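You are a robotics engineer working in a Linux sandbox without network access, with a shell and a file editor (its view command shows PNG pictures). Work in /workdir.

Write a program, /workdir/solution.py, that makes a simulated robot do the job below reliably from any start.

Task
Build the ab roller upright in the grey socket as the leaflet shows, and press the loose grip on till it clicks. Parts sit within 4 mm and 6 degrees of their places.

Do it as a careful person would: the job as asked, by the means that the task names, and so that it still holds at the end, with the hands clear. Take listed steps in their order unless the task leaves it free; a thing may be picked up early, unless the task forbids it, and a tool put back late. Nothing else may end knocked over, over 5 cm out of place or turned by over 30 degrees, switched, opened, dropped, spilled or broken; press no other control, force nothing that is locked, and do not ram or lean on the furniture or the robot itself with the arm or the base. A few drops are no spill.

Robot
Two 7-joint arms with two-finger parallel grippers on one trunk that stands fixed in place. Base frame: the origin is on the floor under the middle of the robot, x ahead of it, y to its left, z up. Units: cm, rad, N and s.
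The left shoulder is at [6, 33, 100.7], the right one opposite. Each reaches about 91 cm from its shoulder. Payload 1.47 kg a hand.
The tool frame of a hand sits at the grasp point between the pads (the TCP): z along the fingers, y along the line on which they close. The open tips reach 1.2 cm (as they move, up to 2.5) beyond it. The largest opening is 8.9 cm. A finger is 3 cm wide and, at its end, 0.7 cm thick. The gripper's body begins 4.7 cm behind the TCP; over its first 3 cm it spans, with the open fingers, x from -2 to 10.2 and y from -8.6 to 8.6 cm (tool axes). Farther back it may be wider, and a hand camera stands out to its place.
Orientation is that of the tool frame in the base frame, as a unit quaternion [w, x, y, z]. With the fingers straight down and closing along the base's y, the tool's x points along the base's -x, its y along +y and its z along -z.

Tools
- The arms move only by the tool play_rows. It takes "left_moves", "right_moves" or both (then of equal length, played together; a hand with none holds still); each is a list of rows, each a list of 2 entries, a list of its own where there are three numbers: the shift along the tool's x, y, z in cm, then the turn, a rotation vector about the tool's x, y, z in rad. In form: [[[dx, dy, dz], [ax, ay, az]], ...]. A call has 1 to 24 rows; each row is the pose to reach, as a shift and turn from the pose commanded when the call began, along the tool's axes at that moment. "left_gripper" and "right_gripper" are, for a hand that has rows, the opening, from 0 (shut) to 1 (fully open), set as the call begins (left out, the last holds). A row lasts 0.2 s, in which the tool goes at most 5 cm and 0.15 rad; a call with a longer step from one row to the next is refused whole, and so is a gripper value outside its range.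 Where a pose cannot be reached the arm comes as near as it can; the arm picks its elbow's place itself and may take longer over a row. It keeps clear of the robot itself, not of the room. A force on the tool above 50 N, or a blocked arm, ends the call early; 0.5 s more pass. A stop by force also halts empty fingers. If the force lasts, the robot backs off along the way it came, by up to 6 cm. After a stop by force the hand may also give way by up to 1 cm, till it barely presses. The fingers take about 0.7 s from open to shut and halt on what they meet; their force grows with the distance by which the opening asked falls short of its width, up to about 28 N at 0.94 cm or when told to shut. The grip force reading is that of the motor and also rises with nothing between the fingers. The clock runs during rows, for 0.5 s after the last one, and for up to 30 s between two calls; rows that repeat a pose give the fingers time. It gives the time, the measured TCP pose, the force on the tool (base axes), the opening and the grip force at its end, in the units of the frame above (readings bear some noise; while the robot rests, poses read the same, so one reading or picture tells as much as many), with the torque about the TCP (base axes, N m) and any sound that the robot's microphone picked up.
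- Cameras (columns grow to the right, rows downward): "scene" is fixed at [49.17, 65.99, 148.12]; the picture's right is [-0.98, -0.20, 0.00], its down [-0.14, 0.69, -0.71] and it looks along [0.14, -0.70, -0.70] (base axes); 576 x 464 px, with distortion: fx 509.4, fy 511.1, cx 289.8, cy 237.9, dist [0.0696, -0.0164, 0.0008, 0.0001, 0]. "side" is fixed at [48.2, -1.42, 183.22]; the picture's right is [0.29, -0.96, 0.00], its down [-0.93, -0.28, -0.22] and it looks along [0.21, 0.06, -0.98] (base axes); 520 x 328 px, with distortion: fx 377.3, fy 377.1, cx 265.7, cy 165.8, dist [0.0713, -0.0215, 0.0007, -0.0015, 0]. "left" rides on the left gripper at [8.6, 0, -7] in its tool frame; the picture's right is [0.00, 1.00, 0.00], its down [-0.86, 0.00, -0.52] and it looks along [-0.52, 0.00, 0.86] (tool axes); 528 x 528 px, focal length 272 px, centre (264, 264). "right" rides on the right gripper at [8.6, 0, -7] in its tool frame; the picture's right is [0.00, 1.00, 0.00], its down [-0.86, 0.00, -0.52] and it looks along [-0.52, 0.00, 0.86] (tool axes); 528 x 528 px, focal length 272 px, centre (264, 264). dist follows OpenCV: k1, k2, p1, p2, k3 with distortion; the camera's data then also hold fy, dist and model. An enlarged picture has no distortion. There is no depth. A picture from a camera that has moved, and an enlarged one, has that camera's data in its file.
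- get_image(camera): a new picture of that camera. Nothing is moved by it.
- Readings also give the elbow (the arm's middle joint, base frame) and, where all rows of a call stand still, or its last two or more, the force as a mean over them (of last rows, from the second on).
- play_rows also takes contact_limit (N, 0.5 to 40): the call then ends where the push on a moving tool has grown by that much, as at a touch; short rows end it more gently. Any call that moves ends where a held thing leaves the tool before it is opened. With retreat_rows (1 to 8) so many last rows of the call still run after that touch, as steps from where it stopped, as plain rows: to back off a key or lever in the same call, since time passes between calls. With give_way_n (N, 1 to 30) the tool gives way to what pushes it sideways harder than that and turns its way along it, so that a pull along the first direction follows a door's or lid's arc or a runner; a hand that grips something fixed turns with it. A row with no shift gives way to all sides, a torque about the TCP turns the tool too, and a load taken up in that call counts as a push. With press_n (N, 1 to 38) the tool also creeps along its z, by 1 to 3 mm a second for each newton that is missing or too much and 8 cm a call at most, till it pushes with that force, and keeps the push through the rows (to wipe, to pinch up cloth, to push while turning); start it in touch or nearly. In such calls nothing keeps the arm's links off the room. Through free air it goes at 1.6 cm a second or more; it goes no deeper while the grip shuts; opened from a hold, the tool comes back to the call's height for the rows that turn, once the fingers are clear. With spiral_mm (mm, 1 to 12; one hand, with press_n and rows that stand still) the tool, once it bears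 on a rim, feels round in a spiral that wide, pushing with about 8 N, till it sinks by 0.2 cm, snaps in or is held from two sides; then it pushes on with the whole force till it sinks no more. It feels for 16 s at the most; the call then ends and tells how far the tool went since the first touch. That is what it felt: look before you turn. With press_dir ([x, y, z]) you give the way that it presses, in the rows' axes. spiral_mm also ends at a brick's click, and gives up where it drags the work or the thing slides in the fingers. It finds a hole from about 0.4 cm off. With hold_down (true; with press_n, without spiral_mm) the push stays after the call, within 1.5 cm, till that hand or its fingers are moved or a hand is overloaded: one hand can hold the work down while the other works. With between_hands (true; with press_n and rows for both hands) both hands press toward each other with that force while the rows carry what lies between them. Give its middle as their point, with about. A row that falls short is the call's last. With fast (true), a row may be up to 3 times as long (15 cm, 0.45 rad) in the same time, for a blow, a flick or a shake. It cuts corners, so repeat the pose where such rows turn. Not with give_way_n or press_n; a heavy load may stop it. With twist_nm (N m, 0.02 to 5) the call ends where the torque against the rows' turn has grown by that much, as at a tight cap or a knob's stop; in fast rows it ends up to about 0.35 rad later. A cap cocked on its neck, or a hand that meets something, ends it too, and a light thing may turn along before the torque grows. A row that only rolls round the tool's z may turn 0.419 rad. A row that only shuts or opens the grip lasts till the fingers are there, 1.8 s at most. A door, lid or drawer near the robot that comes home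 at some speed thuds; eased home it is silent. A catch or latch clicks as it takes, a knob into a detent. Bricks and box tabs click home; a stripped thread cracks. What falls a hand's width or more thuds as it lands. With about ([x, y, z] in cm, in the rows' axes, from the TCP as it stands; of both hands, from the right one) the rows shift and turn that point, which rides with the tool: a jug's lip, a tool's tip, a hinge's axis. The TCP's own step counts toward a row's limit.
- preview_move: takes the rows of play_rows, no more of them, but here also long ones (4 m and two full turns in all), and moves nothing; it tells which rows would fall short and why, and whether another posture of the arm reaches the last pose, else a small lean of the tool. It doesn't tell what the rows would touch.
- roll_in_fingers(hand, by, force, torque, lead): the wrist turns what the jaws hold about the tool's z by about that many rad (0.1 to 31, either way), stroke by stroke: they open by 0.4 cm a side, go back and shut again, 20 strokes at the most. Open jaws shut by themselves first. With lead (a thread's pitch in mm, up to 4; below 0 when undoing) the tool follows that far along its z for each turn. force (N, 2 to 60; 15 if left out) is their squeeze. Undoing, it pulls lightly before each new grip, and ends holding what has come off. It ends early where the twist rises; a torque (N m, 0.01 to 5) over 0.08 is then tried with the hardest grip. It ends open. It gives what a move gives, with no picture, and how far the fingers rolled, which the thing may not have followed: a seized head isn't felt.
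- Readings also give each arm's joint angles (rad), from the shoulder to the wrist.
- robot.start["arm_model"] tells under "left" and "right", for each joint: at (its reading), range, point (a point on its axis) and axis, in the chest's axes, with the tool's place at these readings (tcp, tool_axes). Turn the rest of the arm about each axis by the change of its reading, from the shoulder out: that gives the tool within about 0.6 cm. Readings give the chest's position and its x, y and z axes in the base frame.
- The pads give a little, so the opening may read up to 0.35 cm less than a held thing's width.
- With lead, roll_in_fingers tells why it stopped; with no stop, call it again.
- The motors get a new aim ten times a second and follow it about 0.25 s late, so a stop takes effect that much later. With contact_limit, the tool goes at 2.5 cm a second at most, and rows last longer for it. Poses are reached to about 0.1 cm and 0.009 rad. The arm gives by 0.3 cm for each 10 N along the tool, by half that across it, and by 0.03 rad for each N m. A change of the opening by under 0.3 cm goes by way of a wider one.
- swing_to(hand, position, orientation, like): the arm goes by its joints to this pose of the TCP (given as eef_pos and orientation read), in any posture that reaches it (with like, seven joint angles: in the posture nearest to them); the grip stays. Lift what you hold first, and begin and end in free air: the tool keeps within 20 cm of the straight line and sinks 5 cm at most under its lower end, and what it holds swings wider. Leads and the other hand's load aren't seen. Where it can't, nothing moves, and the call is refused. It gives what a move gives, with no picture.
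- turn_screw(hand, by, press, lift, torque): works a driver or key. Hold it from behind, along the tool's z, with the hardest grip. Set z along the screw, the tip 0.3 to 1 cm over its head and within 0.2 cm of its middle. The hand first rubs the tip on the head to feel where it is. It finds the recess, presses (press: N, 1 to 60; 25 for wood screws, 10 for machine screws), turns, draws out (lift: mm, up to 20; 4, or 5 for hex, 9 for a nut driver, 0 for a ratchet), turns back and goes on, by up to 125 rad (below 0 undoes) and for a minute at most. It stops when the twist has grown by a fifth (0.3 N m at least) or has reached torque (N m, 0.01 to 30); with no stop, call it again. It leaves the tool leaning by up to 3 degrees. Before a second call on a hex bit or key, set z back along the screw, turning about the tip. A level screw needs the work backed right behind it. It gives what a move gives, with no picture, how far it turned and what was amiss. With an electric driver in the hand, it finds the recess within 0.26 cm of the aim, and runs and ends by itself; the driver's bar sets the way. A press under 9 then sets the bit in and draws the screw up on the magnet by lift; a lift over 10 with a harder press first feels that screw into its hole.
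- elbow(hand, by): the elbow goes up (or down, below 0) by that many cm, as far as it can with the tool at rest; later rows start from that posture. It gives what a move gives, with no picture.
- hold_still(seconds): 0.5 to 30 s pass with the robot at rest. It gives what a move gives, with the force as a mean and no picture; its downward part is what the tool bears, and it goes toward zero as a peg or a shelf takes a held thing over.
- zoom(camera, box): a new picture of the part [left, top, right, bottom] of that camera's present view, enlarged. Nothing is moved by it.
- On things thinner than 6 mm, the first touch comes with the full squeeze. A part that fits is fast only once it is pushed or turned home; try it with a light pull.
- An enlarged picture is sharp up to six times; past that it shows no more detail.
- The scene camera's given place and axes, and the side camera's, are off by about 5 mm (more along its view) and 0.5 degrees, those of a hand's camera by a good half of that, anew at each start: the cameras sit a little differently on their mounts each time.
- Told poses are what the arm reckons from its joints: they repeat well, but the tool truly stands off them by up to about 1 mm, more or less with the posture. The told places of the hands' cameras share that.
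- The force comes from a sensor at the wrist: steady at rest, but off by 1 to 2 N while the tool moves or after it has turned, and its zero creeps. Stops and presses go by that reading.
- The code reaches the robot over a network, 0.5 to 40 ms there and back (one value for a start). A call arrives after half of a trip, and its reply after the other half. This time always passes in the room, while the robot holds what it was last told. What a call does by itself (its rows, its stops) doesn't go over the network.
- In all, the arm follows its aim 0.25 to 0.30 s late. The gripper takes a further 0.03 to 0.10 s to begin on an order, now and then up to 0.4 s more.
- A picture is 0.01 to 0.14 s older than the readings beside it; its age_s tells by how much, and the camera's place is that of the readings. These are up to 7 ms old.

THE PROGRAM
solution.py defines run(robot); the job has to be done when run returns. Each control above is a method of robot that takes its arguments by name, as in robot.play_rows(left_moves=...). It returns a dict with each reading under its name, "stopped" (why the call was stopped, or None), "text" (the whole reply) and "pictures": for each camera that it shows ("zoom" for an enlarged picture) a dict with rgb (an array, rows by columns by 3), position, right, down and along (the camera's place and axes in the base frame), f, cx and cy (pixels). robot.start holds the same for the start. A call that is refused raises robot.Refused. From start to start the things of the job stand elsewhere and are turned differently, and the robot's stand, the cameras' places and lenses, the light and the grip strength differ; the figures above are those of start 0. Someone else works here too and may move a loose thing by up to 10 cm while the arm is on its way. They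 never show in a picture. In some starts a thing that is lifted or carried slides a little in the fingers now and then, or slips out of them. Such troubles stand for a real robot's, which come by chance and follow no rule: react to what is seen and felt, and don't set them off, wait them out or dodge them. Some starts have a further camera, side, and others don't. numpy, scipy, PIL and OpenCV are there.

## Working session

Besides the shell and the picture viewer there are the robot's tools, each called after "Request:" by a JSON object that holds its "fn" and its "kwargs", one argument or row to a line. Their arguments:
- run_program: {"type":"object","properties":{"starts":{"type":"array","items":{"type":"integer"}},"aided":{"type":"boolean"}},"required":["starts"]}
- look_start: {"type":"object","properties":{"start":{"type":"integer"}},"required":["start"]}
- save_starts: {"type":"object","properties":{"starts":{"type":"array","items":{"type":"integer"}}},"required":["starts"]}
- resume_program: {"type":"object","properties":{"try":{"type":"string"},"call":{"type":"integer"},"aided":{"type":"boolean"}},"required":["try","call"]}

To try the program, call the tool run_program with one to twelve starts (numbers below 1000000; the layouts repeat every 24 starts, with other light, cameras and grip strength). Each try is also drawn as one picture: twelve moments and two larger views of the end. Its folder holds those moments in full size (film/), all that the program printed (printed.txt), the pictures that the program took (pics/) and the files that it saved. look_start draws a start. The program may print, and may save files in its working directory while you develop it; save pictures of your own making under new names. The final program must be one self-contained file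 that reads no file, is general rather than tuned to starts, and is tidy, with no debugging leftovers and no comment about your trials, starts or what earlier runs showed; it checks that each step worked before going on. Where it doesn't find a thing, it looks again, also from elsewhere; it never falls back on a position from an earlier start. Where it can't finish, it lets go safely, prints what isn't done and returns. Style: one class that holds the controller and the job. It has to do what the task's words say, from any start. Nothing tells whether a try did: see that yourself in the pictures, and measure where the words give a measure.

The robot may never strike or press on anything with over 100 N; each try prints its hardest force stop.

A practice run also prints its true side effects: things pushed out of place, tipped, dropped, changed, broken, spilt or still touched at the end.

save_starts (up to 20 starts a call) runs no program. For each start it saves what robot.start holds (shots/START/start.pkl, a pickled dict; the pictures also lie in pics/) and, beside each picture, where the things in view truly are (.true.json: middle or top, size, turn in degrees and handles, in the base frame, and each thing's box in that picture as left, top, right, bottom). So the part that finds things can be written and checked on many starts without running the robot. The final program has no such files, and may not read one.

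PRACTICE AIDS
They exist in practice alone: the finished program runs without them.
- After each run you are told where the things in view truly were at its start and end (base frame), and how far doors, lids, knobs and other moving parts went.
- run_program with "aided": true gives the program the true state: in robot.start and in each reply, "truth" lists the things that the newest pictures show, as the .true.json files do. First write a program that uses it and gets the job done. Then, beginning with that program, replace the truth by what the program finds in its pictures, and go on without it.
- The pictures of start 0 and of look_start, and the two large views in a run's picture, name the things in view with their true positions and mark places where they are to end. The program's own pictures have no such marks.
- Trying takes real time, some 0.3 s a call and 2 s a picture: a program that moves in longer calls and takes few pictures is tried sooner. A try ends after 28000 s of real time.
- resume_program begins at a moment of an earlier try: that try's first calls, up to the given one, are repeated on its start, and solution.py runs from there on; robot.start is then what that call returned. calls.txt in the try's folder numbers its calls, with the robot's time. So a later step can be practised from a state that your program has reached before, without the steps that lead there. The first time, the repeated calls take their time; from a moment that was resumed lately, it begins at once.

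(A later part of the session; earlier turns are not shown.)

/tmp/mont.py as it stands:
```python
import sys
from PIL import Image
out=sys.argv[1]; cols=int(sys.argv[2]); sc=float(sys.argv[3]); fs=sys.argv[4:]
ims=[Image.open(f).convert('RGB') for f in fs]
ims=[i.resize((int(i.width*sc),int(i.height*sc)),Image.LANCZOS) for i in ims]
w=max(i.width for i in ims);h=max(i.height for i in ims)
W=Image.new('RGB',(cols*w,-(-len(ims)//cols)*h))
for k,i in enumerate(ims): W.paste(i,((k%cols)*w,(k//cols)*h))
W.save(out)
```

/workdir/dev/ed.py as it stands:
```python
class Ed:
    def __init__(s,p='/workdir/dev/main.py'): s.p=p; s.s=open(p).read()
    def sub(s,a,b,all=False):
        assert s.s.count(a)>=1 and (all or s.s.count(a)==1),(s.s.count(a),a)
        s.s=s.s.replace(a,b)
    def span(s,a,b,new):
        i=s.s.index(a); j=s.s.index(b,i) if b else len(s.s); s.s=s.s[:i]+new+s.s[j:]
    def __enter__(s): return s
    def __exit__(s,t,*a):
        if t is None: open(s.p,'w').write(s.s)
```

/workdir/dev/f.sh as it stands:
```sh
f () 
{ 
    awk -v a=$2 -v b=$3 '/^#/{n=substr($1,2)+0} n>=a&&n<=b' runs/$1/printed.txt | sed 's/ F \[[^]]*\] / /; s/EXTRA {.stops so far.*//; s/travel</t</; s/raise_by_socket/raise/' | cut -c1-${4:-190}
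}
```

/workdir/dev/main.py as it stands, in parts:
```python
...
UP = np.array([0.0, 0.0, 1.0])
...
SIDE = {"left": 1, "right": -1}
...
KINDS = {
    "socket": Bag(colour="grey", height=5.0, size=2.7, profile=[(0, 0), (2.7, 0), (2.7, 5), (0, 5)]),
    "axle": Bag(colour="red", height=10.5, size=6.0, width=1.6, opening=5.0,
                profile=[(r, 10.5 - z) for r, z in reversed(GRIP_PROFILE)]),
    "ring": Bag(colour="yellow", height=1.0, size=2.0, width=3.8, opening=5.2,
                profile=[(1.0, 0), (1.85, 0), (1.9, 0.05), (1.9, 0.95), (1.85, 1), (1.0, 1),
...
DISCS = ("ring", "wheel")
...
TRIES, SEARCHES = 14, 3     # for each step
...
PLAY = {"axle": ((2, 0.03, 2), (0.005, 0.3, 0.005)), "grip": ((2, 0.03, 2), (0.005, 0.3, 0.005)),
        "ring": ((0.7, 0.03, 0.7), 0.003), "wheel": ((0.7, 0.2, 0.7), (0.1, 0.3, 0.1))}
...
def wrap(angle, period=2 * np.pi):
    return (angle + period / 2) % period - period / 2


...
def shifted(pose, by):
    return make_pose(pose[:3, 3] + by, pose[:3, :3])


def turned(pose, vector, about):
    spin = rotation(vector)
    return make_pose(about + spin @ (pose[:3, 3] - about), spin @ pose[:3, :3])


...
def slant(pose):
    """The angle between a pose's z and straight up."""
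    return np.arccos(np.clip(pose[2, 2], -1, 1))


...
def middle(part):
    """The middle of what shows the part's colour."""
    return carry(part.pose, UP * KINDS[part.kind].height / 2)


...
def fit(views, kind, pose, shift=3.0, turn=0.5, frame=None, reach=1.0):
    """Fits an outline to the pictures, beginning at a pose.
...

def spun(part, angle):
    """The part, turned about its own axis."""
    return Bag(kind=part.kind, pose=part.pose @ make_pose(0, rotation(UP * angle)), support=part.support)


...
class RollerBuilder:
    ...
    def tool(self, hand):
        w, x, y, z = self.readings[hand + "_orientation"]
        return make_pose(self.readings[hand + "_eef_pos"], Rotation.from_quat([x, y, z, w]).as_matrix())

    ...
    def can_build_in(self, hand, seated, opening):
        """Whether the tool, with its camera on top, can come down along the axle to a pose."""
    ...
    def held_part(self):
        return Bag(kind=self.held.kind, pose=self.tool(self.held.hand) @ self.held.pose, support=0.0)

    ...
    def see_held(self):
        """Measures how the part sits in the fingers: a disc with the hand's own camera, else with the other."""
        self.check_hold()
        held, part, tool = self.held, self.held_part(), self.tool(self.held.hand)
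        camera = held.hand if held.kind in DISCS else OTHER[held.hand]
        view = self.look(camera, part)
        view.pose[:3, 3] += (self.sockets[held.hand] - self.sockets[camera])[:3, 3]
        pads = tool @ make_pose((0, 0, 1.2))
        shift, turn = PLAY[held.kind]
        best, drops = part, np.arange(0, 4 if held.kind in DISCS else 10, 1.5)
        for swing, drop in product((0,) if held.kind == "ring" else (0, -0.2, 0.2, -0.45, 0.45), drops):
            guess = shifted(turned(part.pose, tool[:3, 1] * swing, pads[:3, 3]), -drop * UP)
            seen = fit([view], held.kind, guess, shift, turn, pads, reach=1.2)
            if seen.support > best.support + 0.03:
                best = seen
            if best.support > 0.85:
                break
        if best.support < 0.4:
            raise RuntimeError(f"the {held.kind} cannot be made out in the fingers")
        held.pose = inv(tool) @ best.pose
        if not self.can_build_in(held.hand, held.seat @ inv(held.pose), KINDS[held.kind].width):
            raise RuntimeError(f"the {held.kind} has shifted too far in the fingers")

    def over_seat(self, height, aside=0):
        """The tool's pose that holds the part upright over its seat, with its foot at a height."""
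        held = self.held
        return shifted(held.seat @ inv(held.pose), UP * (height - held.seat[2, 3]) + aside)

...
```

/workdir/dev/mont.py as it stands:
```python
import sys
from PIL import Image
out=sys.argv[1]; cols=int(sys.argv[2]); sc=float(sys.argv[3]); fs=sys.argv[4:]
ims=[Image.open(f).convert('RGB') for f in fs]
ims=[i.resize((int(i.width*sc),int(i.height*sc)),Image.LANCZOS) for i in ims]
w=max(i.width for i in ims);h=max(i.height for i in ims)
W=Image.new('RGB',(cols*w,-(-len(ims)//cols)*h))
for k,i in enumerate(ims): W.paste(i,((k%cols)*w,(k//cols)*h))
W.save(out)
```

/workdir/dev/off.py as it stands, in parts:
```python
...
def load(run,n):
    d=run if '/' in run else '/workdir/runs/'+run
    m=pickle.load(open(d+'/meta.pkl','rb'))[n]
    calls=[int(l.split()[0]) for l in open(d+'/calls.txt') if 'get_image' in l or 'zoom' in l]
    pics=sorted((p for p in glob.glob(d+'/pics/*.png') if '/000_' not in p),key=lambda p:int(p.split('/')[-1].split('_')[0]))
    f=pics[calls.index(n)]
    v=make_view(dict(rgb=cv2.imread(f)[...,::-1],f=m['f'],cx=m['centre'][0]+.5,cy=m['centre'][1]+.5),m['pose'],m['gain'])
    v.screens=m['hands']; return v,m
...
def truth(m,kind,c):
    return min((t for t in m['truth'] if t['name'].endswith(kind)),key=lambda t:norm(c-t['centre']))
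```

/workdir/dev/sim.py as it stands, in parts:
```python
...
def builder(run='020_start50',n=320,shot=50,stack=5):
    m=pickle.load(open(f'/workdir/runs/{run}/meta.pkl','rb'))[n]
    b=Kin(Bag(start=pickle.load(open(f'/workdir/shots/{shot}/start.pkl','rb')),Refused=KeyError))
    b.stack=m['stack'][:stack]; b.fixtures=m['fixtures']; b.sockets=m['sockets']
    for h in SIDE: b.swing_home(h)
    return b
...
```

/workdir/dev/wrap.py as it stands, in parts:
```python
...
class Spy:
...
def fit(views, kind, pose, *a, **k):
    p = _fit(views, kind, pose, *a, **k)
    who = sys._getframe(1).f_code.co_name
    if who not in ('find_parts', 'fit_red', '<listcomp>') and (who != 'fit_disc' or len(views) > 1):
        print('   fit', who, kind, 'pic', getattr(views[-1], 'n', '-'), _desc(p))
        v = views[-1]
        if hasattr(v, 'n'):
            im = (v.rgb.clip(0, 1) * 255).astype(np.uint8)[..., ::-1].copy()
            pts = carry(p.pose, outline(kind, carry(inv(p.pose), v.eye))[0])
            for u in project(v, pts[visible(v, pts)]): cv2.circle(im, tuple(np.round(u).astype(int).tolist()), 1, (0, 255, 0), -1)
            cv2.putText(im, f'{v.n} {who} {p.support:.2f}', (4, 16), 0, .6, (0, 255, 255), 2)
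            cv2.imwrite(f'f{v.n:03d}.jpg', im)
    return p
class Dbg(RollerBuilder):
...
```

```bash
cd /workdir; . dev/f.sh; f 033_start95 336 356 170 | grep -v "^   fit"; echo; f 033_start94 282 325 200 | grep -v "aim_camera" | awk '/fit see_held/{k=$5; if(!(k in s)||$0~/sup (0\.[89]|1\.)/)print; s[k]=1; next}{print}'
```

```text
#336 461.6 swing<t<take r [50.86, -42.41, 88.56] J [-0.0, -0.1, -0.2, 2.7, -0.2, -0.1, -0.1] w 6.0 0.1   
#337 462.8 swing<t<take r [52.49, -42.47, 87.62] J [-0.1, -0.0, -0.1, 2.6, -0.0, 0.1, -0.4] w 6.0 0.2   
#338 463.8 swing<t<take r [54.02, -42.48, 86.63] J [-0.1, 0.0, -0.1, 2.5, -0.1, 0.3, -0.4] w 6.0 0.0   
#339 464.7 swing<t<take r [55.57, -42.47, 85.73] J [-0.1, 0.1, -0.0, 2.3, -0.2, 0.4, -0.5] w 6.0 0.2   
#340 465.6 swing<t<take r [57.16, -42.5, 84.85] J [-0.1, 0.2, -0.0, 2.2, -0.3, 0.6, -0.7] w 6.0 0.1   
#341 466.5 swing<t<take r [58.68, -42.49, 83.87] J [-0.1, 0.3, -0.0, 2.0, -0.4, 0.8, -0.8] w 6.0 0.1   
#342 467.6 swing<t<take r [60.26, -42.56, 82.94] J [-0.0, 0.5, -0.1, 1.8, -0.4, 0.9, -0.9] w 6.0 0.1   
#343 468.5 swing<t<take r [61.91, -42.61, 82.06] J [0.0, 0.6, -0.1, 1.7, -0.5, 1.1, -1.0] w 6.0 0.0   
#345 471.8 take r [61.74, -42.57, 76.9] J [0.0, 0.7, -0.1, 1.7, -0.5, 1.0, -1.0] w 6.0 0.0   
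#346 473.6 set_fingers<take r [61.75, -42.56, 76.92] J [0.0, 0.7, -0.1, 1.7, -0.5, 1.0, -1.0] w 2.93 20.1   
#347 475.3 take r [61.71, -42.61, 81.87] J [0.0, 0.6, -0.1, 1.7, -0.5, 1.1, -1.0] w 2.93 20.0 IN [-1.6 -0.   2.1] tilt 93  
#348 476.9 swing<t<raise r [61.82, -39.99, 85.67] J [-0.0, 0.4, -0.0, 1.8, -0.4, 0.9, -1.0] w 2.93 20.1 IN [-1.5  0.   2.3] tilt 79  
#349 477.8 swing<t<raise r [61.91, -37.44, 89.51] J [-0.0, 0.3, 0.0, 1.9, -0.2, 0.8, -0.9] w 2.93 19.6 IN [-1.5  0.   2.3] tilt 68  
#350 478.7 swing<t<raise r [62.06, -34.84, 93.37] J [-0.1, 0.2, 0.1, 2.0, -0.1, 0.7, -0.9] w 2.93 20.2 IN [-1.6 -0.   2.4] tilt 57  
#351 479.6 swing<t<raise r [62.16, -32.26, 97.32] J [-0.1, 0.0, 0.1, 2.1, 0.1, 0.6, -0.8] w 2.93 20.0 IN [-1.5  0.   2.3] tilt 45  
#352 480.6 swing<t<raise r [62.29, -29.69, 101.03] J [-0.1, -0.1, 0.1, 2.2, 0.3, 0.4, -0.8] w 2.93 19.8 IN [-1.5 -0.   2.4] tilt 33  
#353 481.5 swing<t<raise r [62.44, -27.07, 105.05] J [0.1, -0.1, -0.0, 2.3, 0.4, 0.2, -0.7] w 2.93 1.1 IN [-20.5  -1.2   8.7] tilt 97  EXTRA {'heard': 'thud'}
#354 482.7 swing<t<raise r [62.57, -24.69, 108.25] J [0.3, -0.2, -0.1, 2.3, 0.4, 0.0, -0.6] w 0.0 15.9 IN [-58.9  -9.2  84.4] tilt 166 STOP (right hand): the held thing l
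Trouble: the grip is not in the fingers.
===== grip 5
#355 484.6 set_fingers<let_go<free_hand r [62.57, -24.82, 108.14] J [0.3, -0.2, -0.1, 2.3, 0.4, 0.0, -0.6] w 6.03 0.0 IN [-48.5 -25.4 108.2] tilt 94  
#356 486.5 let_go<free_hand r [62.54, -24.92, 114.2] J [0.2, -0.2, -0.0, 2.2, 0.2, 0.2, -0.4] w 6.03 0.2   

#282 380.2 swing<t<bring r [72.47, -11.66, 113.8] J [0.3, 0.2, 0.0, 1.9, -0.1, -0.2, 0.1] w 2.79 27.5 IN [-6.   0.8  3.3] tilt 13  
#283 381.8 swing<t<bring r [70.84, -6.36, 114.63] J [0.4, 0.2, 0.0, 1.9, -0.1, -0.2, 0.0] w 2.79 28.0 IN [-5.9  0.8  3.3] tilt 14  
   fit see_held grip pic 284 [ 71.43  -6.11 109.03] z [-2.92 -0.92 57.22] yaw 27 sup 0.58 err [-0.67  0.69  1.13] tilt 14 yaw -84.0
#285 384.9 thread r [70.77, -6.29, 113.92] J [0.3, 0.2, 0.1, 1.9, -0.1, -0.1, 0.1] w 2.79 27.4 IN [-6.   0.9  3.3] tilt 12  
   fit see_held grip pic 286 [ 71.09  -6.09 108.33] z [-0.39 -0.52 57.3 ] yaw 27 sup 0.59 err [-0.61  0.71  1.23] tilt 12 yaw -83.0
#287 387.5 thread r [70.7, -6.21, 113.88] J [0.3, 0.2, 0.1, 1.9, -0.1, -0.2, 0.1] w 2.79 28.1 IN [-5.9  0.8  3.4] tilt 13  
#288 389.1 thread r [70.71, -6.25, 113.88] J [0.4, 0.2, 0.0, 1.9, -0.1, -0.2, 0.1] w 2.79 28.4 IN [-5.9  0.9  3.2] tilt 13 STOP in row 5 (right hand): touch; the  
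#289 394.5 ease_down<thread r [70.81, -6.3, 113.88] J [0.3, 0.2, 0.0, 1.9, -0.1, -0.2, 0.1] w 2.79 27.8 IN [-6.   0.9  3.2] tilt 12  
#290 396.6 thread r [70.83, -6.39, 113.91] J [0.3, 0.2, 0.1, 1.9, -0.1, -0.1, 0.1] w 2.79 27.9 IN [-6.   0.9  3.1] tilt 12 STOP in row 8 (right hand): touch; the  
#291 399.3 thread r [70.8, -6.22, 116.83] J [0.3, 0.2, 0.1, 1.9, -0.1, -0.1, 0.1] w 2.79 27.8 IN [-5.9  0.9  3.2] tilt 12  
#292 400.8 thread r [70.74, -6.15, 113.88] J [0.4, 0.2, 0.0, 1.9, -0.1, -0.1, 0.1] w 2.79 27.8 IN [-6.   0.8  3.1] tilt 13  
   fit see_held grip pic 293 [ 71.    -6.05 108.33] z [ 1.34  0.95 57.28] yaw 27 sup 0.58 err [-0.5   0.75  1.23] tilt 13 yaw -83.0
#294 403.9 thread r [70.58, -6.29, 113.84] J [0.3, 0.2, 0.1, 1.9, -0.1, -0.2, 0.1] w 2.79 28.5 IN [-6.1  0.8  3. ] tilt 12  
#295 405.5 thread r [70.61, -6.24, 113.86] J [0.3, 0.2, 0.1, 1.9, -0.1, -0.2, 0.1] w 2.79 28.1 IN [-6.   0.8  2.9] tilt 12 STOP in row 5 (right hand): touch; the  
#296 410.9 ease_down<thread r [70.7, -6.35, 113.87] J [0.3, 0.2, 0.0, 1.9, -0.1, -0.2, 0.1] w 2.76 28.1 IN [-6.1  0.8  3. ] tilt 12  
#297 413.0 thread r [70.71, -6.31, 113.88] J [0.3, 0.2, 0.1, 1.9, -0.1, -0.2, 0.1] w 2.76 28.2 IN [-6.1  0.8  3. ] tilt 12 STOP in row 8 (right hand): touch; the  
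#298 414.9 thread r [70.85, -6.36, 116.76] J [0.3, 0.2, 0.1, 1.9, -0.1, -0.1, 0.1] w 2.76 27.9 IN [-6.1  0.8  2.9] tilt 12  
#299 416.5 thread r [70.93, -6.23, 113.87] J [0.4, 0.2, 0.0, 1.9, -0.1, -0.2, 0.1] w 2.76 28.3 IN [-6.1  0.8  2.9] tilt 12  
   fit see_held grip pic 300 [ 71.12  -6.13 108.3 ] z [ 2.65  1.12 57.23] yaw 27 sup 0.59 err [-0.58  0.67  1.2 ] tilt 12 yaw -83.0
#301 419.3 thread r [70.82, -6.24, 113.83] J [0.4, 0.2, -0.0, 2.0, -0.1, -0.3, 0.1] w 2.76 28.0 IN [-6.2  0.8  2.7] tilt 12  
#302 420.8 thread r [70.91, -6.24, 113.83] J [0.4, 0.2, -0.0, 2.0, -0.1, -0.3, 0.1] w 2.76 28.0 IN [-6.3  0.8  2.5] tilt 12 STOP in row 5 (right hand): touch; the  
#303 426.1 ease_down<thread r [70.88, -6.46, 113.83] J [0.4, 0.2, 0.0, 2.0, -0.1, -0.3, 0.1] w 2.76 28.1 IN [-6.3  0.9  2.5] tilt 12  
#304 428.3 thread r [70.91, -6.5, 113.85] J [0.3, 0.2, 0.0, 2.0, -0.1, -0.3, 0.1] w 2.76 28.2 IN [-6.3  0.8  2.5] tilt 12 STOP in row 8 (right hand): touch; the  
#305 430.2 thread r [70.95, -6.58, 116.8] J [0.3, 0.2, 0.1, 1.9, -0.2, -0.2, 0.1] w 2.76 27.9 IN [-6.2  0.8  2.6] tilt 12  
#306 431.7 thread r [70.57, -5.9, 113.84] J [0.4, 0.2, -0.1, 2.0, -0.1, -0.3, 0.1] w 2.76 27.2 IN [-6.2  0.8  2.6] tilt 13  
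   fit see_held grip pic 307 [ 70.79  -5.84 108.21] z [ 3.1   1.75 57.19] yaw 27 sup 0.58 err [-0.61  0.66  1.11] tilt 13 yaw -83.0
#308 435.1 thread r [70.43, -6.09, 113.75] J [0.5, 0.3, -0.1, 2.0, -0.1, -0.5, 0.1] w 2.76 28.3 IN [-6.3  0.9  2.1] tilt 12  
#309 436.6 thread r [70.39, -6.11, 113.76] J [0.5, 0.3, -0.1, 2.0, -0.1, -0.5, 0.1] w 2.76 27.9 IN [-6.4  0.8  2. ] tilt 12 STOP in row 5 (right hand): touch; the  
#310 442.0 ease_down<thread r [70.52, -6.23, 113.77] J [0.5, 0.3, -0.1, 2.0, -0.1, -0.5, 0.1] w 2.76 28.2 IN [-6.4  0.9  2. ] tilt 12  
#311 444.1 thread r [70.43, -6.24, 113.77] J [0.5, 0.3, -0.1, 2.0, -0.1, -0.5, 0.1] w 2.76 27.8 IN [-6.4  0.8  2.1] tilt 12 STOP in row 8 (right hand): touch; the  
#312 446.1 thread r [70.49, -6.2, 116.73] J [0.4, 0.2, -0.1, 2.0, -0.1, -0.4, 0.1] w 2.76 28.5 IN [-6.3  0.9  2.1] tilt 12  
#313 447.6 thread r [70.11, -6.37, 113.78] J [0.4, 0.3, -0.1, 2.0, -0.1, -0.5, 0.1] w 2.76 28.1 IN [-6.4  0.8  2. ] tilt 12  
   fit see_held grip pic 314 [ 70.42  -6.23 108.18] z [ 3.89  1.6  57.15] yaw 27 sup 0.60 err [-0.48  0.67  1.08] tilt 12 yaw -83.0
#315 450.7 thread r [69.97, -6.43, 113.75] J [0.5, 0.3, -0.1, 2.0, -0.1, -0.6, 0.1] w 2.76 28.1 IN [-6.5  0.8  1.7] tilt 12  
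#316 452.2 thread r [70.09, -6.5, 113.73] J [0.5, 0.3, -0.1, 2.0, -0.1, -0.6, 0.1] w 2.76 27.5 IN [-6.4  0.8  1.6] tilt 12 STOP in row 5 (right hand): touch; the  
#317 457.6 ease_down<thread r [70.06, -6.53, 113.71] J [0.5, 0.3, -0.1, 2.0, -0.1, -0.6, 0.1] w 2.76 28.3 IN [-6.5  0.9  1.6] tilt 13  
#318 459.7 thread r [70.04, -6.43, 113.74] J [0.4, 0.3, -0.1, 2.0, -0.1, -0.6, 0.1] w 2.76 27.7 IN [-6.4  0.9  1.5] tilt 13 STOP in row 8 (right hand): touch; the  
#319 461.7 thread r [70.1, -6.45, 116.67] J [0.4, 0.2, -0.1, 2.0, -0.1, -0.5, 0.1] w 2.76 27.6 IN [-6.4  0.9  1.6] tilt 13  
#320 463.2 thread r [70.31, -6.71, 113.73] J [0.4, 0.3, -0.1, 2.0, -0.1, -0.6, 0.1] w 2.76 28.0 IN [-6.4  0.8  1.6] tilt 13  
   fit see_held grip pic 321 [ 70.76  -6.54 108.22] z [ 4.78  2.16 57.06] yaw 27 sup 0.58 err [-0.54  0.66  1.02] tilt 13 yaw -83.0
#322 466.5 thread r [70.22, -6.85, 112.43] J [0.4, 0.4, -0.1, 2.0, -0.0, -0.8, 0.1] w 0.0 22.7 IN [-18.1   1.1  -0.8] tilt 92 STOP in row 2 (right hand): the held thing left the tool; the com 
#323 470.0 thread r [70.21, -6.73, 110.34] J [0.4, 0.4, -0.1, 2.0, -0.0, -0.8, 0.1] w 0.0 22.7 IN [-16.    1.2  -1.1] tilt 92  
Trouble: the grip is not in the fingers.
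===== grip 5
#324 471.8 set_fingers<let_go<free_hand r [70.19, -6.68, 110.35] J [0.4, 0.4, -0.1, 2.0, -0.0, -0.8, 0.1] w 6.03 0.0 IN [-16.    1.3  -1.1] tilt 92  
#325 474.3 let_go<free_hand r [63.68, -9.41, 113.16] J [0.4, 0.2, -0.1, 2.3, -0.0, -0.8, 0.0] w 6.03 0.1   
```

```bash
cd /workdir; . dev/f.sh; f 033_start94 250 281 200 | awk '/fit see_held/{k=$5; if(!(k in s)||$0~/sup (0\.[6-9]|1\.)/)print; s[k]=1; next}{print}' | grep -v "aim_camera" | cut -c1-175; ls runs/033_start94/f2[5-8]*.jpg
```

```text
   fit measure grip pic 257 [ 69.98 -38.18  79.29] z [-0.33 -0.13 57.3 ] yaw -0 sup 0.98 err [-0.02 -0.08  0.09] tilt 0 yaw -109.0
   measured grip [ 69.98 -38.18  79.29] z [-0.33 -0.13 57.3 ] yaw -0 sup 0.98 err [-0.02 -0.08  0.09] tilt 0 yaw -109.0
   plan right cost -2.2 lean 1.10 out [0. 0. 1.] at [ 70.  -38.2  79.3]
#258 346.5 set_fingers<t<take r [57.19, -37.13, 86.39] J [-0.1, 0.3, 0.0, 2.7, 0.0, -0.9, -0.0] w 6.0 0.1   
#259 348.3 t<take r [69.44, -38.06, 88.33] J [-0.1, 0.6, 0.0, 2.3, 0.0, -0.8, 0.0] w 6.0 0.0   
   fit take grip pic 260 [ 69.95 -38.18  79.29] z [-0.33 -0.13 57.3 ] yaw 0 sup 1.00 err [-0.05 -0.08  0.09] tilt 0 yaw -109.0
#261 352.3 take r [69.43, -38.16, 81.27] J [-0.1, 0.8, 0.0, 2.2, -0.0, -0.9, 0.0] w 6.0 0.1   
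#262 354.0 set_fingers<take r [69.41, -38.19, 81.29] J [-0.1, 0.8, 0.0, 2.2, -0.0, -0.9, -0.0] w 2.97 28.0   
#263 356.0 take r [69.42, -38.18, 86.31] J [-0.1, 0.6, 0.0, 2.2, -0.0, -0.8, 0.0] w 2.97 27.6 IN [-1.5 -0.1  1.4] tilt 1  
#264 358.6 t<raise<bring r [68.31, -22.96, 86.28] J [0.1, 0.6, 0.1, 2.3, 0.0, -0.8, -0.1] w 2.79 28.0 IN [-5.9  0.8  3.2] tilt 12  
#265 359.5 swing<t<raise r [70.19, -22.84, 92.83] J [0.1, 0.5, 0.0, 2.2, -0.0, -0.7, 0.0] w 2.79 27.7 IN [-5.9  0.9  3.3] tilt 12  
#266 360.5 swing<t<raise r [72.13, -22.7, 99.38] J [0.1, 0.3, 0.0, 2.2, -0.0, -0.5, 0.0] w 2.79 28.3 IN [-6.   0.9  3.2] tilt 12  
#267 361.4 swing<t<raise r [74.04, -22.57, 105.88] J [0.1, 0.3, 0.0, 2.0, -0.0, -0.3, 0.0] w 2.79 28.1 IN [-6.   0.9  3.2] tilt 12  
#268 362.4 swing<t<raise r [75.9, -22.48, 112.36] J [0.1, 0.2, 0.1, 1.9, -0.1, -0.1, 0.0] w 2.79 28.1 IN [-5.9  0.8  3.3] tilt 12  
#275 371.9 swing<unwind<travel l [64.72, -5.34, 117.62] J [0.7, 0.2, -0.2, 1.9, -0.5, -0.2, 0.5] w 8.88 0.1 IN [-5.9  0.9  3.3] tilt 12  
   fit see_held grip pic 276 [ 75.74 -22.43 108.21] z [ 5.71  0.95 57.01] yaw 13 sup 0.45 err [-0.56  0.87  2.61] tilt 12 yaw -96.0
#277 375.2 swing<unwind<travel l [64.69, -5.35, 117.65] J [0.7, 0.2, -0.2, 1.9, -0.5, -0.2, 0.5] w 8.88 0.0 IN [-5.9  0.9  3.3] tilt 12  
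#281 379.4 swing<t<bring r [74.14, -16.97, 113.11] J [0.2, 0.2, 0.1, 1.9, -0.1, -0.1, 0.0] w 2.79 27.3 IN [-5.9  0.8  3.3] tilt 12  
runs/033_start94/f257.jpg
runs/033_start94/f260.jpg
runs/033_start94/f276.jpg
runs/033_start94/f284.jpg
runs/033_start94/f286.jpg
```

```bash
cd /workdir; python dev/mont.py /tmp/m.jpg 2 0.7 runs/033_start94/f276.jpg runs/033_start94/f286.jpg
```

```text
(no output)
```

View /tmp/m.jpg

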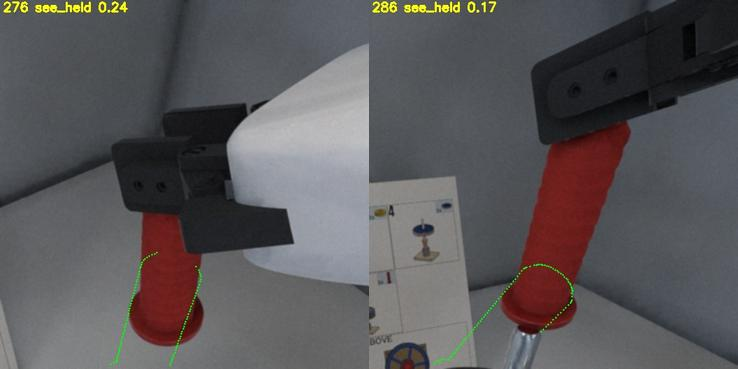

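```bash
cd /workdir; export PYTHONPATH=dev:$PYTHONPATH; cat dev/off.py; python -B - <<'E'
import glob,re,collections,numpy as np
best=collections.defaultdict(dict)
for f in sorted(glob.glob('runs/0[123]*/printed.txt')):
    if f<'runs/017': continue
    for k,n,s,e in re.findall(r'fit see_held (\w+) pic (\d+) .*? sup (\S+) err (\[.*?\])',open(f).read()):
        key=(f.split('/')[1],n); best[k][key]=max(best[k].get(key,(0,'')),(float(s),e))
for k,v in best.items():
    s=np.array([x[0] for x in v.values()]); print(k,len(s),np.percentile(s,[1,3,5,10,25,50]))
    seen=set()
    for key,x in v.items():
        if x[0]<.75 and key[0] not in seen: seen.add(key[0]); print('   ',key,x)
E
```

```text
"""offline helpers: load a view of a run"""
import sys,pickle,glob,cv2,numpy as np
sys.path.insert(0,'/workdir/dev')
sys.dont_write_bytecode=True
from main import *
np.set_printoptions(precision=2,suppress=True,linewidth=200)
def load(run,n):
    d=run if '/' in run else '/workdir/runs/'+run
    m=pickle.load(open(d+'/meta.pkl','rb'))[n]
    calls=[int(l.split()[0]) for l in open(d+'/calls.txt') if 'get_image' in l or 'zoom' in l]
    pics=sorted((p for p in glob.glob(d+'/pics/*.png') if '/000_' not in p),key=lambda p:int(p.split('/')[-1].split('_')[0]))
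    f=pics[calls.index(n)]
    v=make_view(dict(rgb=cv2.imread(f)[...,::-1],f=m['f'],cx=m['centre'][0]+.5,cy=m['centre'][1]+.5),m['pose'],m['gain'])
    v.screens=m['hands']; return v,m
def tool(m,h):
    w,x,y,z=m['readings'][h+'_orientation']
    return make_pose(m['readings'][h+'_eef_pos'],Rotation.from_quat([x,y,z,w]).as_matrix())
def draw(v,p,name):
    im=(v.rgb.clip(0,1)*255).astype(np.uint8)[...,::-1].copy()
    for q in (p if isinstance(p,list) else [p]):
        pts=carry(q.pose,outline(q.kind,carry(inv(q.pose),v.eye))[0])
        for u in project(v,pts[visible(v,pts)]): cv2.circle(im,tuple(np.round(u).astype(int).tolist()),1,(0,255,0),-1)
    cv2.imwrite(name,im)

import re
def fits(pat,who,kind):
    for d in sorted(glob.glob('/workdir/runs/'+pat)):
        seen=set()
        for l in open(d+'/printed.txt'):
            m=re.match(rf'   fit {who} {kind} pic (\d+)',l)
            if m and m[1] not in seen: seen.add(m[1]); yield d,int(m[1])
def truth(m,kind,c):
    return min((t for t in m['truth'] if t['name'].endswith(kind)),key=lambda t:norm(c-t['centre']))
axle 204 [0.91 0.91 0.92 0.94 0.97 0.99]
ring 390 [0.9589 0.99   1.     1.     1.     1.    ]
wheel 395 [0.8094 0.8482 0.86   0.88   0.91   0.95  ]
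grip 192 [0.4964 0.59   0.611  0.98   0.99   1.    ]
    ('025_start72', '387') (0.5, '[-1.   -2.63 -2.29]')
    ('025_start75', '329') (0.39, '[ -0.5    3.81 -11.04]')
    ('025_start77', '333') (0.52, '[-0.18 -0.01  0.07]')
    ('033_start94', '276') (0.46, '[-0.55  0.88  2.79]')
```

```bash
cd /workdir; export PYTHONPATH=dev:$PYTHONPATH; python -B - <<'E'
from ed import Ed
with Ed() as e:
    e.span('''        shift, turn = PLAY[held.kind]''','''    def over_seat''','''        swings = (0,) if held.kind == "ring" else (0, -0.2, 0.2, -0.45, 0.45)
        guesses = [shifted(turned(part.pose, tool[:3, 1] * swing, pads[:3, 3]), -drop * UP)
                   for swing, drop in product(swings, np.arange(0, 4 if held.kind in DISCS else 10, 1.5))]
        seen = best_fit(view, held.kind, guesses, *PLAY[held.kind], pads)
        square = seen.support > 0.7
        if not square:
            seen = best_fit(view, held.kind, [seen.pose, *guesses[:5]], 2, 0.3, pads)
        if seen.support > 0.4:
            held.pose = inv(tool) @ seen.pose
        if not square or not self.can_build_in(held.hand, held.seat @ inv(held.pose), KINDS[held.kind].width):
            raise RuntimeError(f"the {held.kind} has shifted too far in the fingers")

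''')
    e.sub('''def spun(part, angle):''','''def best_fit(view, kind, guesses, shift, turn, frame):
    """Fits from one guess after another, until the picture agrees well."""
    best = Bag(support=-1.0)
    for guess in guesses:
        seen = fit([view], kind, guess, shift, turn, frame, reach=1.2)
        if seen.support > best.support + 0.03:
            best = seen
        if best.support > 0.85:
            break
    return best


def spun(part, angle):''')
with Ed('dev/wrap.py') as e:
    e.sub('''    who = sys._getframe(1).f_code.co_name
''','''    who = sys._getframe(1).f_code.co_name.replace('best_fit', 'see_held')
''')
E
python -B - <<'E'
from sim import *
import time,main
bf=main.best_fit
def w(*a):
    r=bf(*a); print('   sup',round(r.support,2),end=''); return r
main.best_fit=w
for n in (276,284,286,307,321):
    v,m=load('033_start94',n); b=builder(); b.readings.update(m['readings']); b.sockets=m['sockets']; b.held=m['held']; b.look=lambda *a:v
    t=time.time()
    try: b.see_held()
    except RuntimeError as e: print(e)
    c=middle(b.held_part()); T=truth(m,'grip',c); print(n,c-T['centre'],np.degrees(slant(b.held_part().pose)),T['tilt'],round(time.time()-t,1))
E
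grep -n -A22 "def see_held" dev/main.py
```

```text
   sup 0.44   sup 1.0the grip has shifted too far in the fingers
276 [ 0.2  -0.41  0.2 ] 11.355563932153002 12 1.8
   sup 0.55   sup 1.0the grip has shifted too far in the fingers
284 [ 0.16 -0.44  0.21] 13.711736614702899 14 2.1
   sup 0.6   sup 0.98the grip has shifted too far in the fingers
286 [ 0.15 -0.4   0.22] 12.210882849579361 12 2.1
   sup 0.56   sup 1.0the grip has shifted too far in the fingers
307 [ 0.1  -0.47  0.2 ] 12.16396599381582 13 2.1
   sup 0.59   sup 0.96the grip has shifted too far in the fingers
321 [ 0.14 -0.49  0.13] 12.348852444991307 13 2.0
1189:    def see_held(self):
1190-        """Measures how the part sits in the fingers: a disc with the hand's own camera, else with the other."""
1191-        self.check_hold()
1192-        held, part, tool = self.held, self.held_part(), self.tool(self.held.hand)
1193-        camera = held.hand if held.kind in DISCS else OTHER[held.hand]
1194-        view = self.look(camera, part)
1195-        view.pose[:3, 3] += (self.sockets[held.hand] - self.sockets[camera])[:3, 3]
1196-        pads = tool @ make_pose((0, 0, 1.2))
1197-        swings = (0,) if held.kind == "ring" else (0, -0.2, 0.2, -0.45, 0.45)
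1198-        guesses = [shifted(turned(part.pose, tool[:3, 1] * swing, pads[:3, 3]), -drop * UP)
1199-                   for swing, drop in product(swings, np.arange(0, 4 if held.kind in DISCS else 10, 1.5))]
1200-        seen = best_fit(view, held.kind, guesses, *PLAY[held.kind], pads)
1201-        square = seen.support > 0.7
1202-        if not square:
1203-            seen = best_fit(view, held.kind, [seen.pose, *guesses[:5]], 2, 0.3, pads)
1204-        if seen.support > 0.4:
1205-            held.pose = inv(tool) @ seen.pose
1206-        if not square or not self.can_build_in(held.hand, held.seat @ inv(held.pose), KINDS[held.kind].width):
1207-            raise RuntimeError(f"the {held.kind} has shifted too far in the fingers")
1208-
1209-    def over_seat(self, height, aside=0):
1210-        """The tool's pose that holds the part upright over its seat, with its foot at a height."""
1211-        held = self.held
```

```bash
cd /workdir; export PYTHONPATH=dev:$PYTHONPATH; sed -i 's/{held.kind} has shifted too far in the fingers/{held.kind} is not seen to sit well in the fingers/' dev/main.py
cat > dev/resume.py <<'E'
"""python dev/resume.py RUN PIC 'first statement' -> solution.py that goes on from call PIC-1 with the state saved at that picture"""
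import sys,pickle,base64
run,n,first=sys.argv[1],int(sys.argv[2]),sys.argv[3]
M=pickle.load(open(f'/workdir/runs/{run}/meta.pkl','rb')); m=M[n]
from off import *
s=pickle.load(open('/workdir/shots/0/start.pkl','rb'))
cams={}
for h in SIDE:
    k=min(k for k in M if M[k]['hand']==h); q=M[k]
    cams[h]=Bag(mount=inv(tool(q,h))@q['pose'],gain=q['gain'],width=int(round(2*q['centre'][0]+1)),f=q['f'],centre=q['centre']+.5)
state=dict(cameras=cams,screens=m['hands'][:-2],**{k:m[k] for k in ('sockets','fixtures','stack','loose','held')})
blob=base64.b64encode(pickle.dumps((s['arm_model'],state)))
open('/workdir/solution.py','w').write(open('/workdir/dev/main.py').read()+open('/workdir/dev/wrap.py').read()+f'''
def run(robot):
    global SPY, B
    import base64
    model, state = pickle.loads(base64.b64decode({blob!r}))
    SPY = Spy(robot); SPY.n = {n-1}
    SPY.start = dict(robot.start, arm_model=model, pictures={{h: dict(rgb=np.zeros((528,528,3)), f=272, cx=264, cy=264) for h in SIDE}})
    B = Dbg(SPY); vars(B).update(state)
    try: {first}
    except RuntimeError as e: print('Trouble:', e)
    B.prepare = lambda: None
    try: B.run()
    finally: print(' ' * 2500, 'end')
''')
E
python -B dev/resume.py 033_start94 276 'B.see_held()'
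```

```text
(no output)
```

Request:
{"fn": "resume_program", "kwargs": {
  "try": "033_start94",
  "call": 275,
  "aided": true
}}

```text
start 94: the program crashed; ended at 486 s after 82 calls; force stops 0; side effects: none; picture: runs/034_start94/film.png
truly, at the start (base frame, cm): roller axle middle [53.1, 13.7, 77.5], turned 2.0 degrees; spacer ring middle [52.6, -13.5, 74.5], turned -52.0 degrees; roller wheel middle [69.8, 11.4, 75.5], turned 178.0 degrees; roller wheel middle [74.1, -21.9, 75.5], turned -50.0 degrees; spacer ring middle [55.8, -21.3, 74.5], turned -25.0 degrees; roller grip middle [70.0, -38.1, 79.2], turned -109.0 degrees; axle rest middle [53.0, 15.7, 75.7], turned -88.0 degrees
truly, at the end (base frame, cm): roller axle middle [71.0, -6.0, 88.5], turned -26.0 degrees; spacer ring middle [71.0, -6.0, 86.5], turned -54.0 degrees; roller wheel middle [71.1, -6.0, 91.5], turned -160.0 degrees; roller wheel middle [71.0, -6.0, 88.5], turned -19.0 degrees; spacer ring middle [71.0, -6.0, 93.5], turned -18.0 degrees; roller grip middle [71.1, -6.0, 99.3], turned -56.0 degrees; axle rest middle [53.0, 15.7, 75.7], turned -87.0 degrees
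                                                                                                                                                                                                                                                                                                                                                                                                                                                                                                                                                                                                                                                                                                                                                                                                                                                                                                                                                                                                                                                                                                                                                                                                                                                                                                                                                                                                                                                                                                                                                                                                                                                                                                                                                                    end
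Traceback (most recent call last):
  File "solution.py", line 1543, in run
    try: B.run()
         ~~~~~^^
  File "solution.py", line 1438, in run
    going = going and self.persist(self.advance, lambda: len(self.stack) > step)
                      ~~~~~~~~~~~~^^^^^^^^^^^^^^^^^^^^^^^^^^^^^^^^^^^^^^^^^^^^^^
  File "solution.py", line 1415, in persist
    stage()
    ~~~~~^^
  File "solution.py", line 1510, in advance
    print('=====', STEPS[len(s.stack)], len(s.stack)); return super().advance()
                   ~~~~~^^^^^^^^^^^^^^
IndexError: tuple index out of range
```

```bash
cd /workdir; python dev/sum.py 034; . dev/f.sh; f 034_start94 276 298 150 | grep -v "fit see_held" | grep -v "go_home"
```

```text
034_start94 | T:grip is not seen to sit well in the fingers | #289 grip put_down STOP in row 23 (right) | #320 grip slid [-1.4 -0.1  0.6] tilt 0 in travel<raise_by_socket<bring | IndexError: tuple index out of range
      max|j3,j5,j7| [0.4 0.9 0.8] unwinds 3 []
#277 375.1 swing<unwind<travel l [64.75, -5.37, 117.67] J [0.7, 0.2, -0.2, 1.9, -0.5, -0.2, 0.5] w 8.88 0.0 IN [-5.9  0.9  3.3] tilt 12  
#284 382.8 swing<t<put_down r [74.62, -25.48, 107.98] J [-0.0, 0.2, 0.1, 2.0, -0.1, -0.2, 0.1] w 2.79 28.5 IN [-5.9  0.9  3.3] tilt 10  
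#285 383.7 swing<t<put_down r [73.34, -28.72, 103.48] J [-0.0, 0.3, 0.0, 2.1, -0.2, -0.4, 0.2] w 2.79 27.8 IN [-5.9  0.9  3.2] tilt 8  
#286 384.6 swing<t<put_down r [72.0, -31.79, 98.99] J [-0.1, 0.3, 0.0, 2.2, -0.2, -0.5, 0.3] w 2.79 27.8 IN [-5.9  0.9  3.3] tilt 6  
#287 385.5 swing<t<put_down r [70.73, -35.02, 94.55] J [-0.1, 0.4, 0.0, 2.2, -0.2, -0.7, 0.3] w 2.79 27.9 IN [-5.9  0.8  3.3] tilt 3  
#288 386.4 swing<t<put_down r [69.43, -38.27, 90.1] J [-0.2, 0.5, 0.0, 2.3, -0.2, -0.8, 0.3] w 2.79 28.0 IN [-5.9  0.9  3.3] tilt 2  
#289 391.6 put_down<free_hand r [69.44, -38.34, 86.07] J [-0.2, 0.7, -0.0, 2.2, -0.2, -0.9, 0.3] w 2.79 28.1 IN [-5.9  0.9  3.2] tilt 1 STOP in row 23
#290 393.4 set_fingers<let_go<put_down r [69.44, -38.35, 86.08] J [-0.2, 0.7, -0.0, 2.2, -0.2, -0.9, 0.3] w 6.03 0.1 IN [-6.   1.   3.3] tilt 0  
#291 395.3 let_go<put_down<free_hand r [69.38, -38.29, 92.1] J [-0.2, 0.5, 0.0, 2.3, -0.2, -0.7, 0.3] w 6.03 0.0   
```

```bash
cd /workdir; export PYTHONPATH=dev:$PYTHONPATH; python -B - <<'E'
from ed import Ed
with Ed() as e:
    e.sub('''        for _ in range(TRIES):
            try:
                stage()
            except self.troubles as trouble:
                print(f"Trouble: {trouble}.")
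            if done() or self.vain_searches >= SEARCHES:
                break
''','''        for _ in range(TRIES):
            if done() or self.vain_searches >= SEARCHES:
                break
            try:
                stage()
            except self.troubles as trouble:
                print(f"Trouble: {trouble}.")
''')
E
cp dev/main.py dev/main_v5.py; cp dev/main.py solution.py; python -B -c "import ast;ast.parse(open('solution.py').read())"; grep -n "open(\|truth\|pickle\|imwrite\|print(" solution.py; awk 'length>116' solution.py
```

```text
1419:                print(f"Trouble: {trouble}.")
1441:            print("Done: the roller stands in its socket, and the grip has clicked.")
1443:            print(f"Not done: {', '.join(STEPS[len(self.stack):])} not built in.")
```

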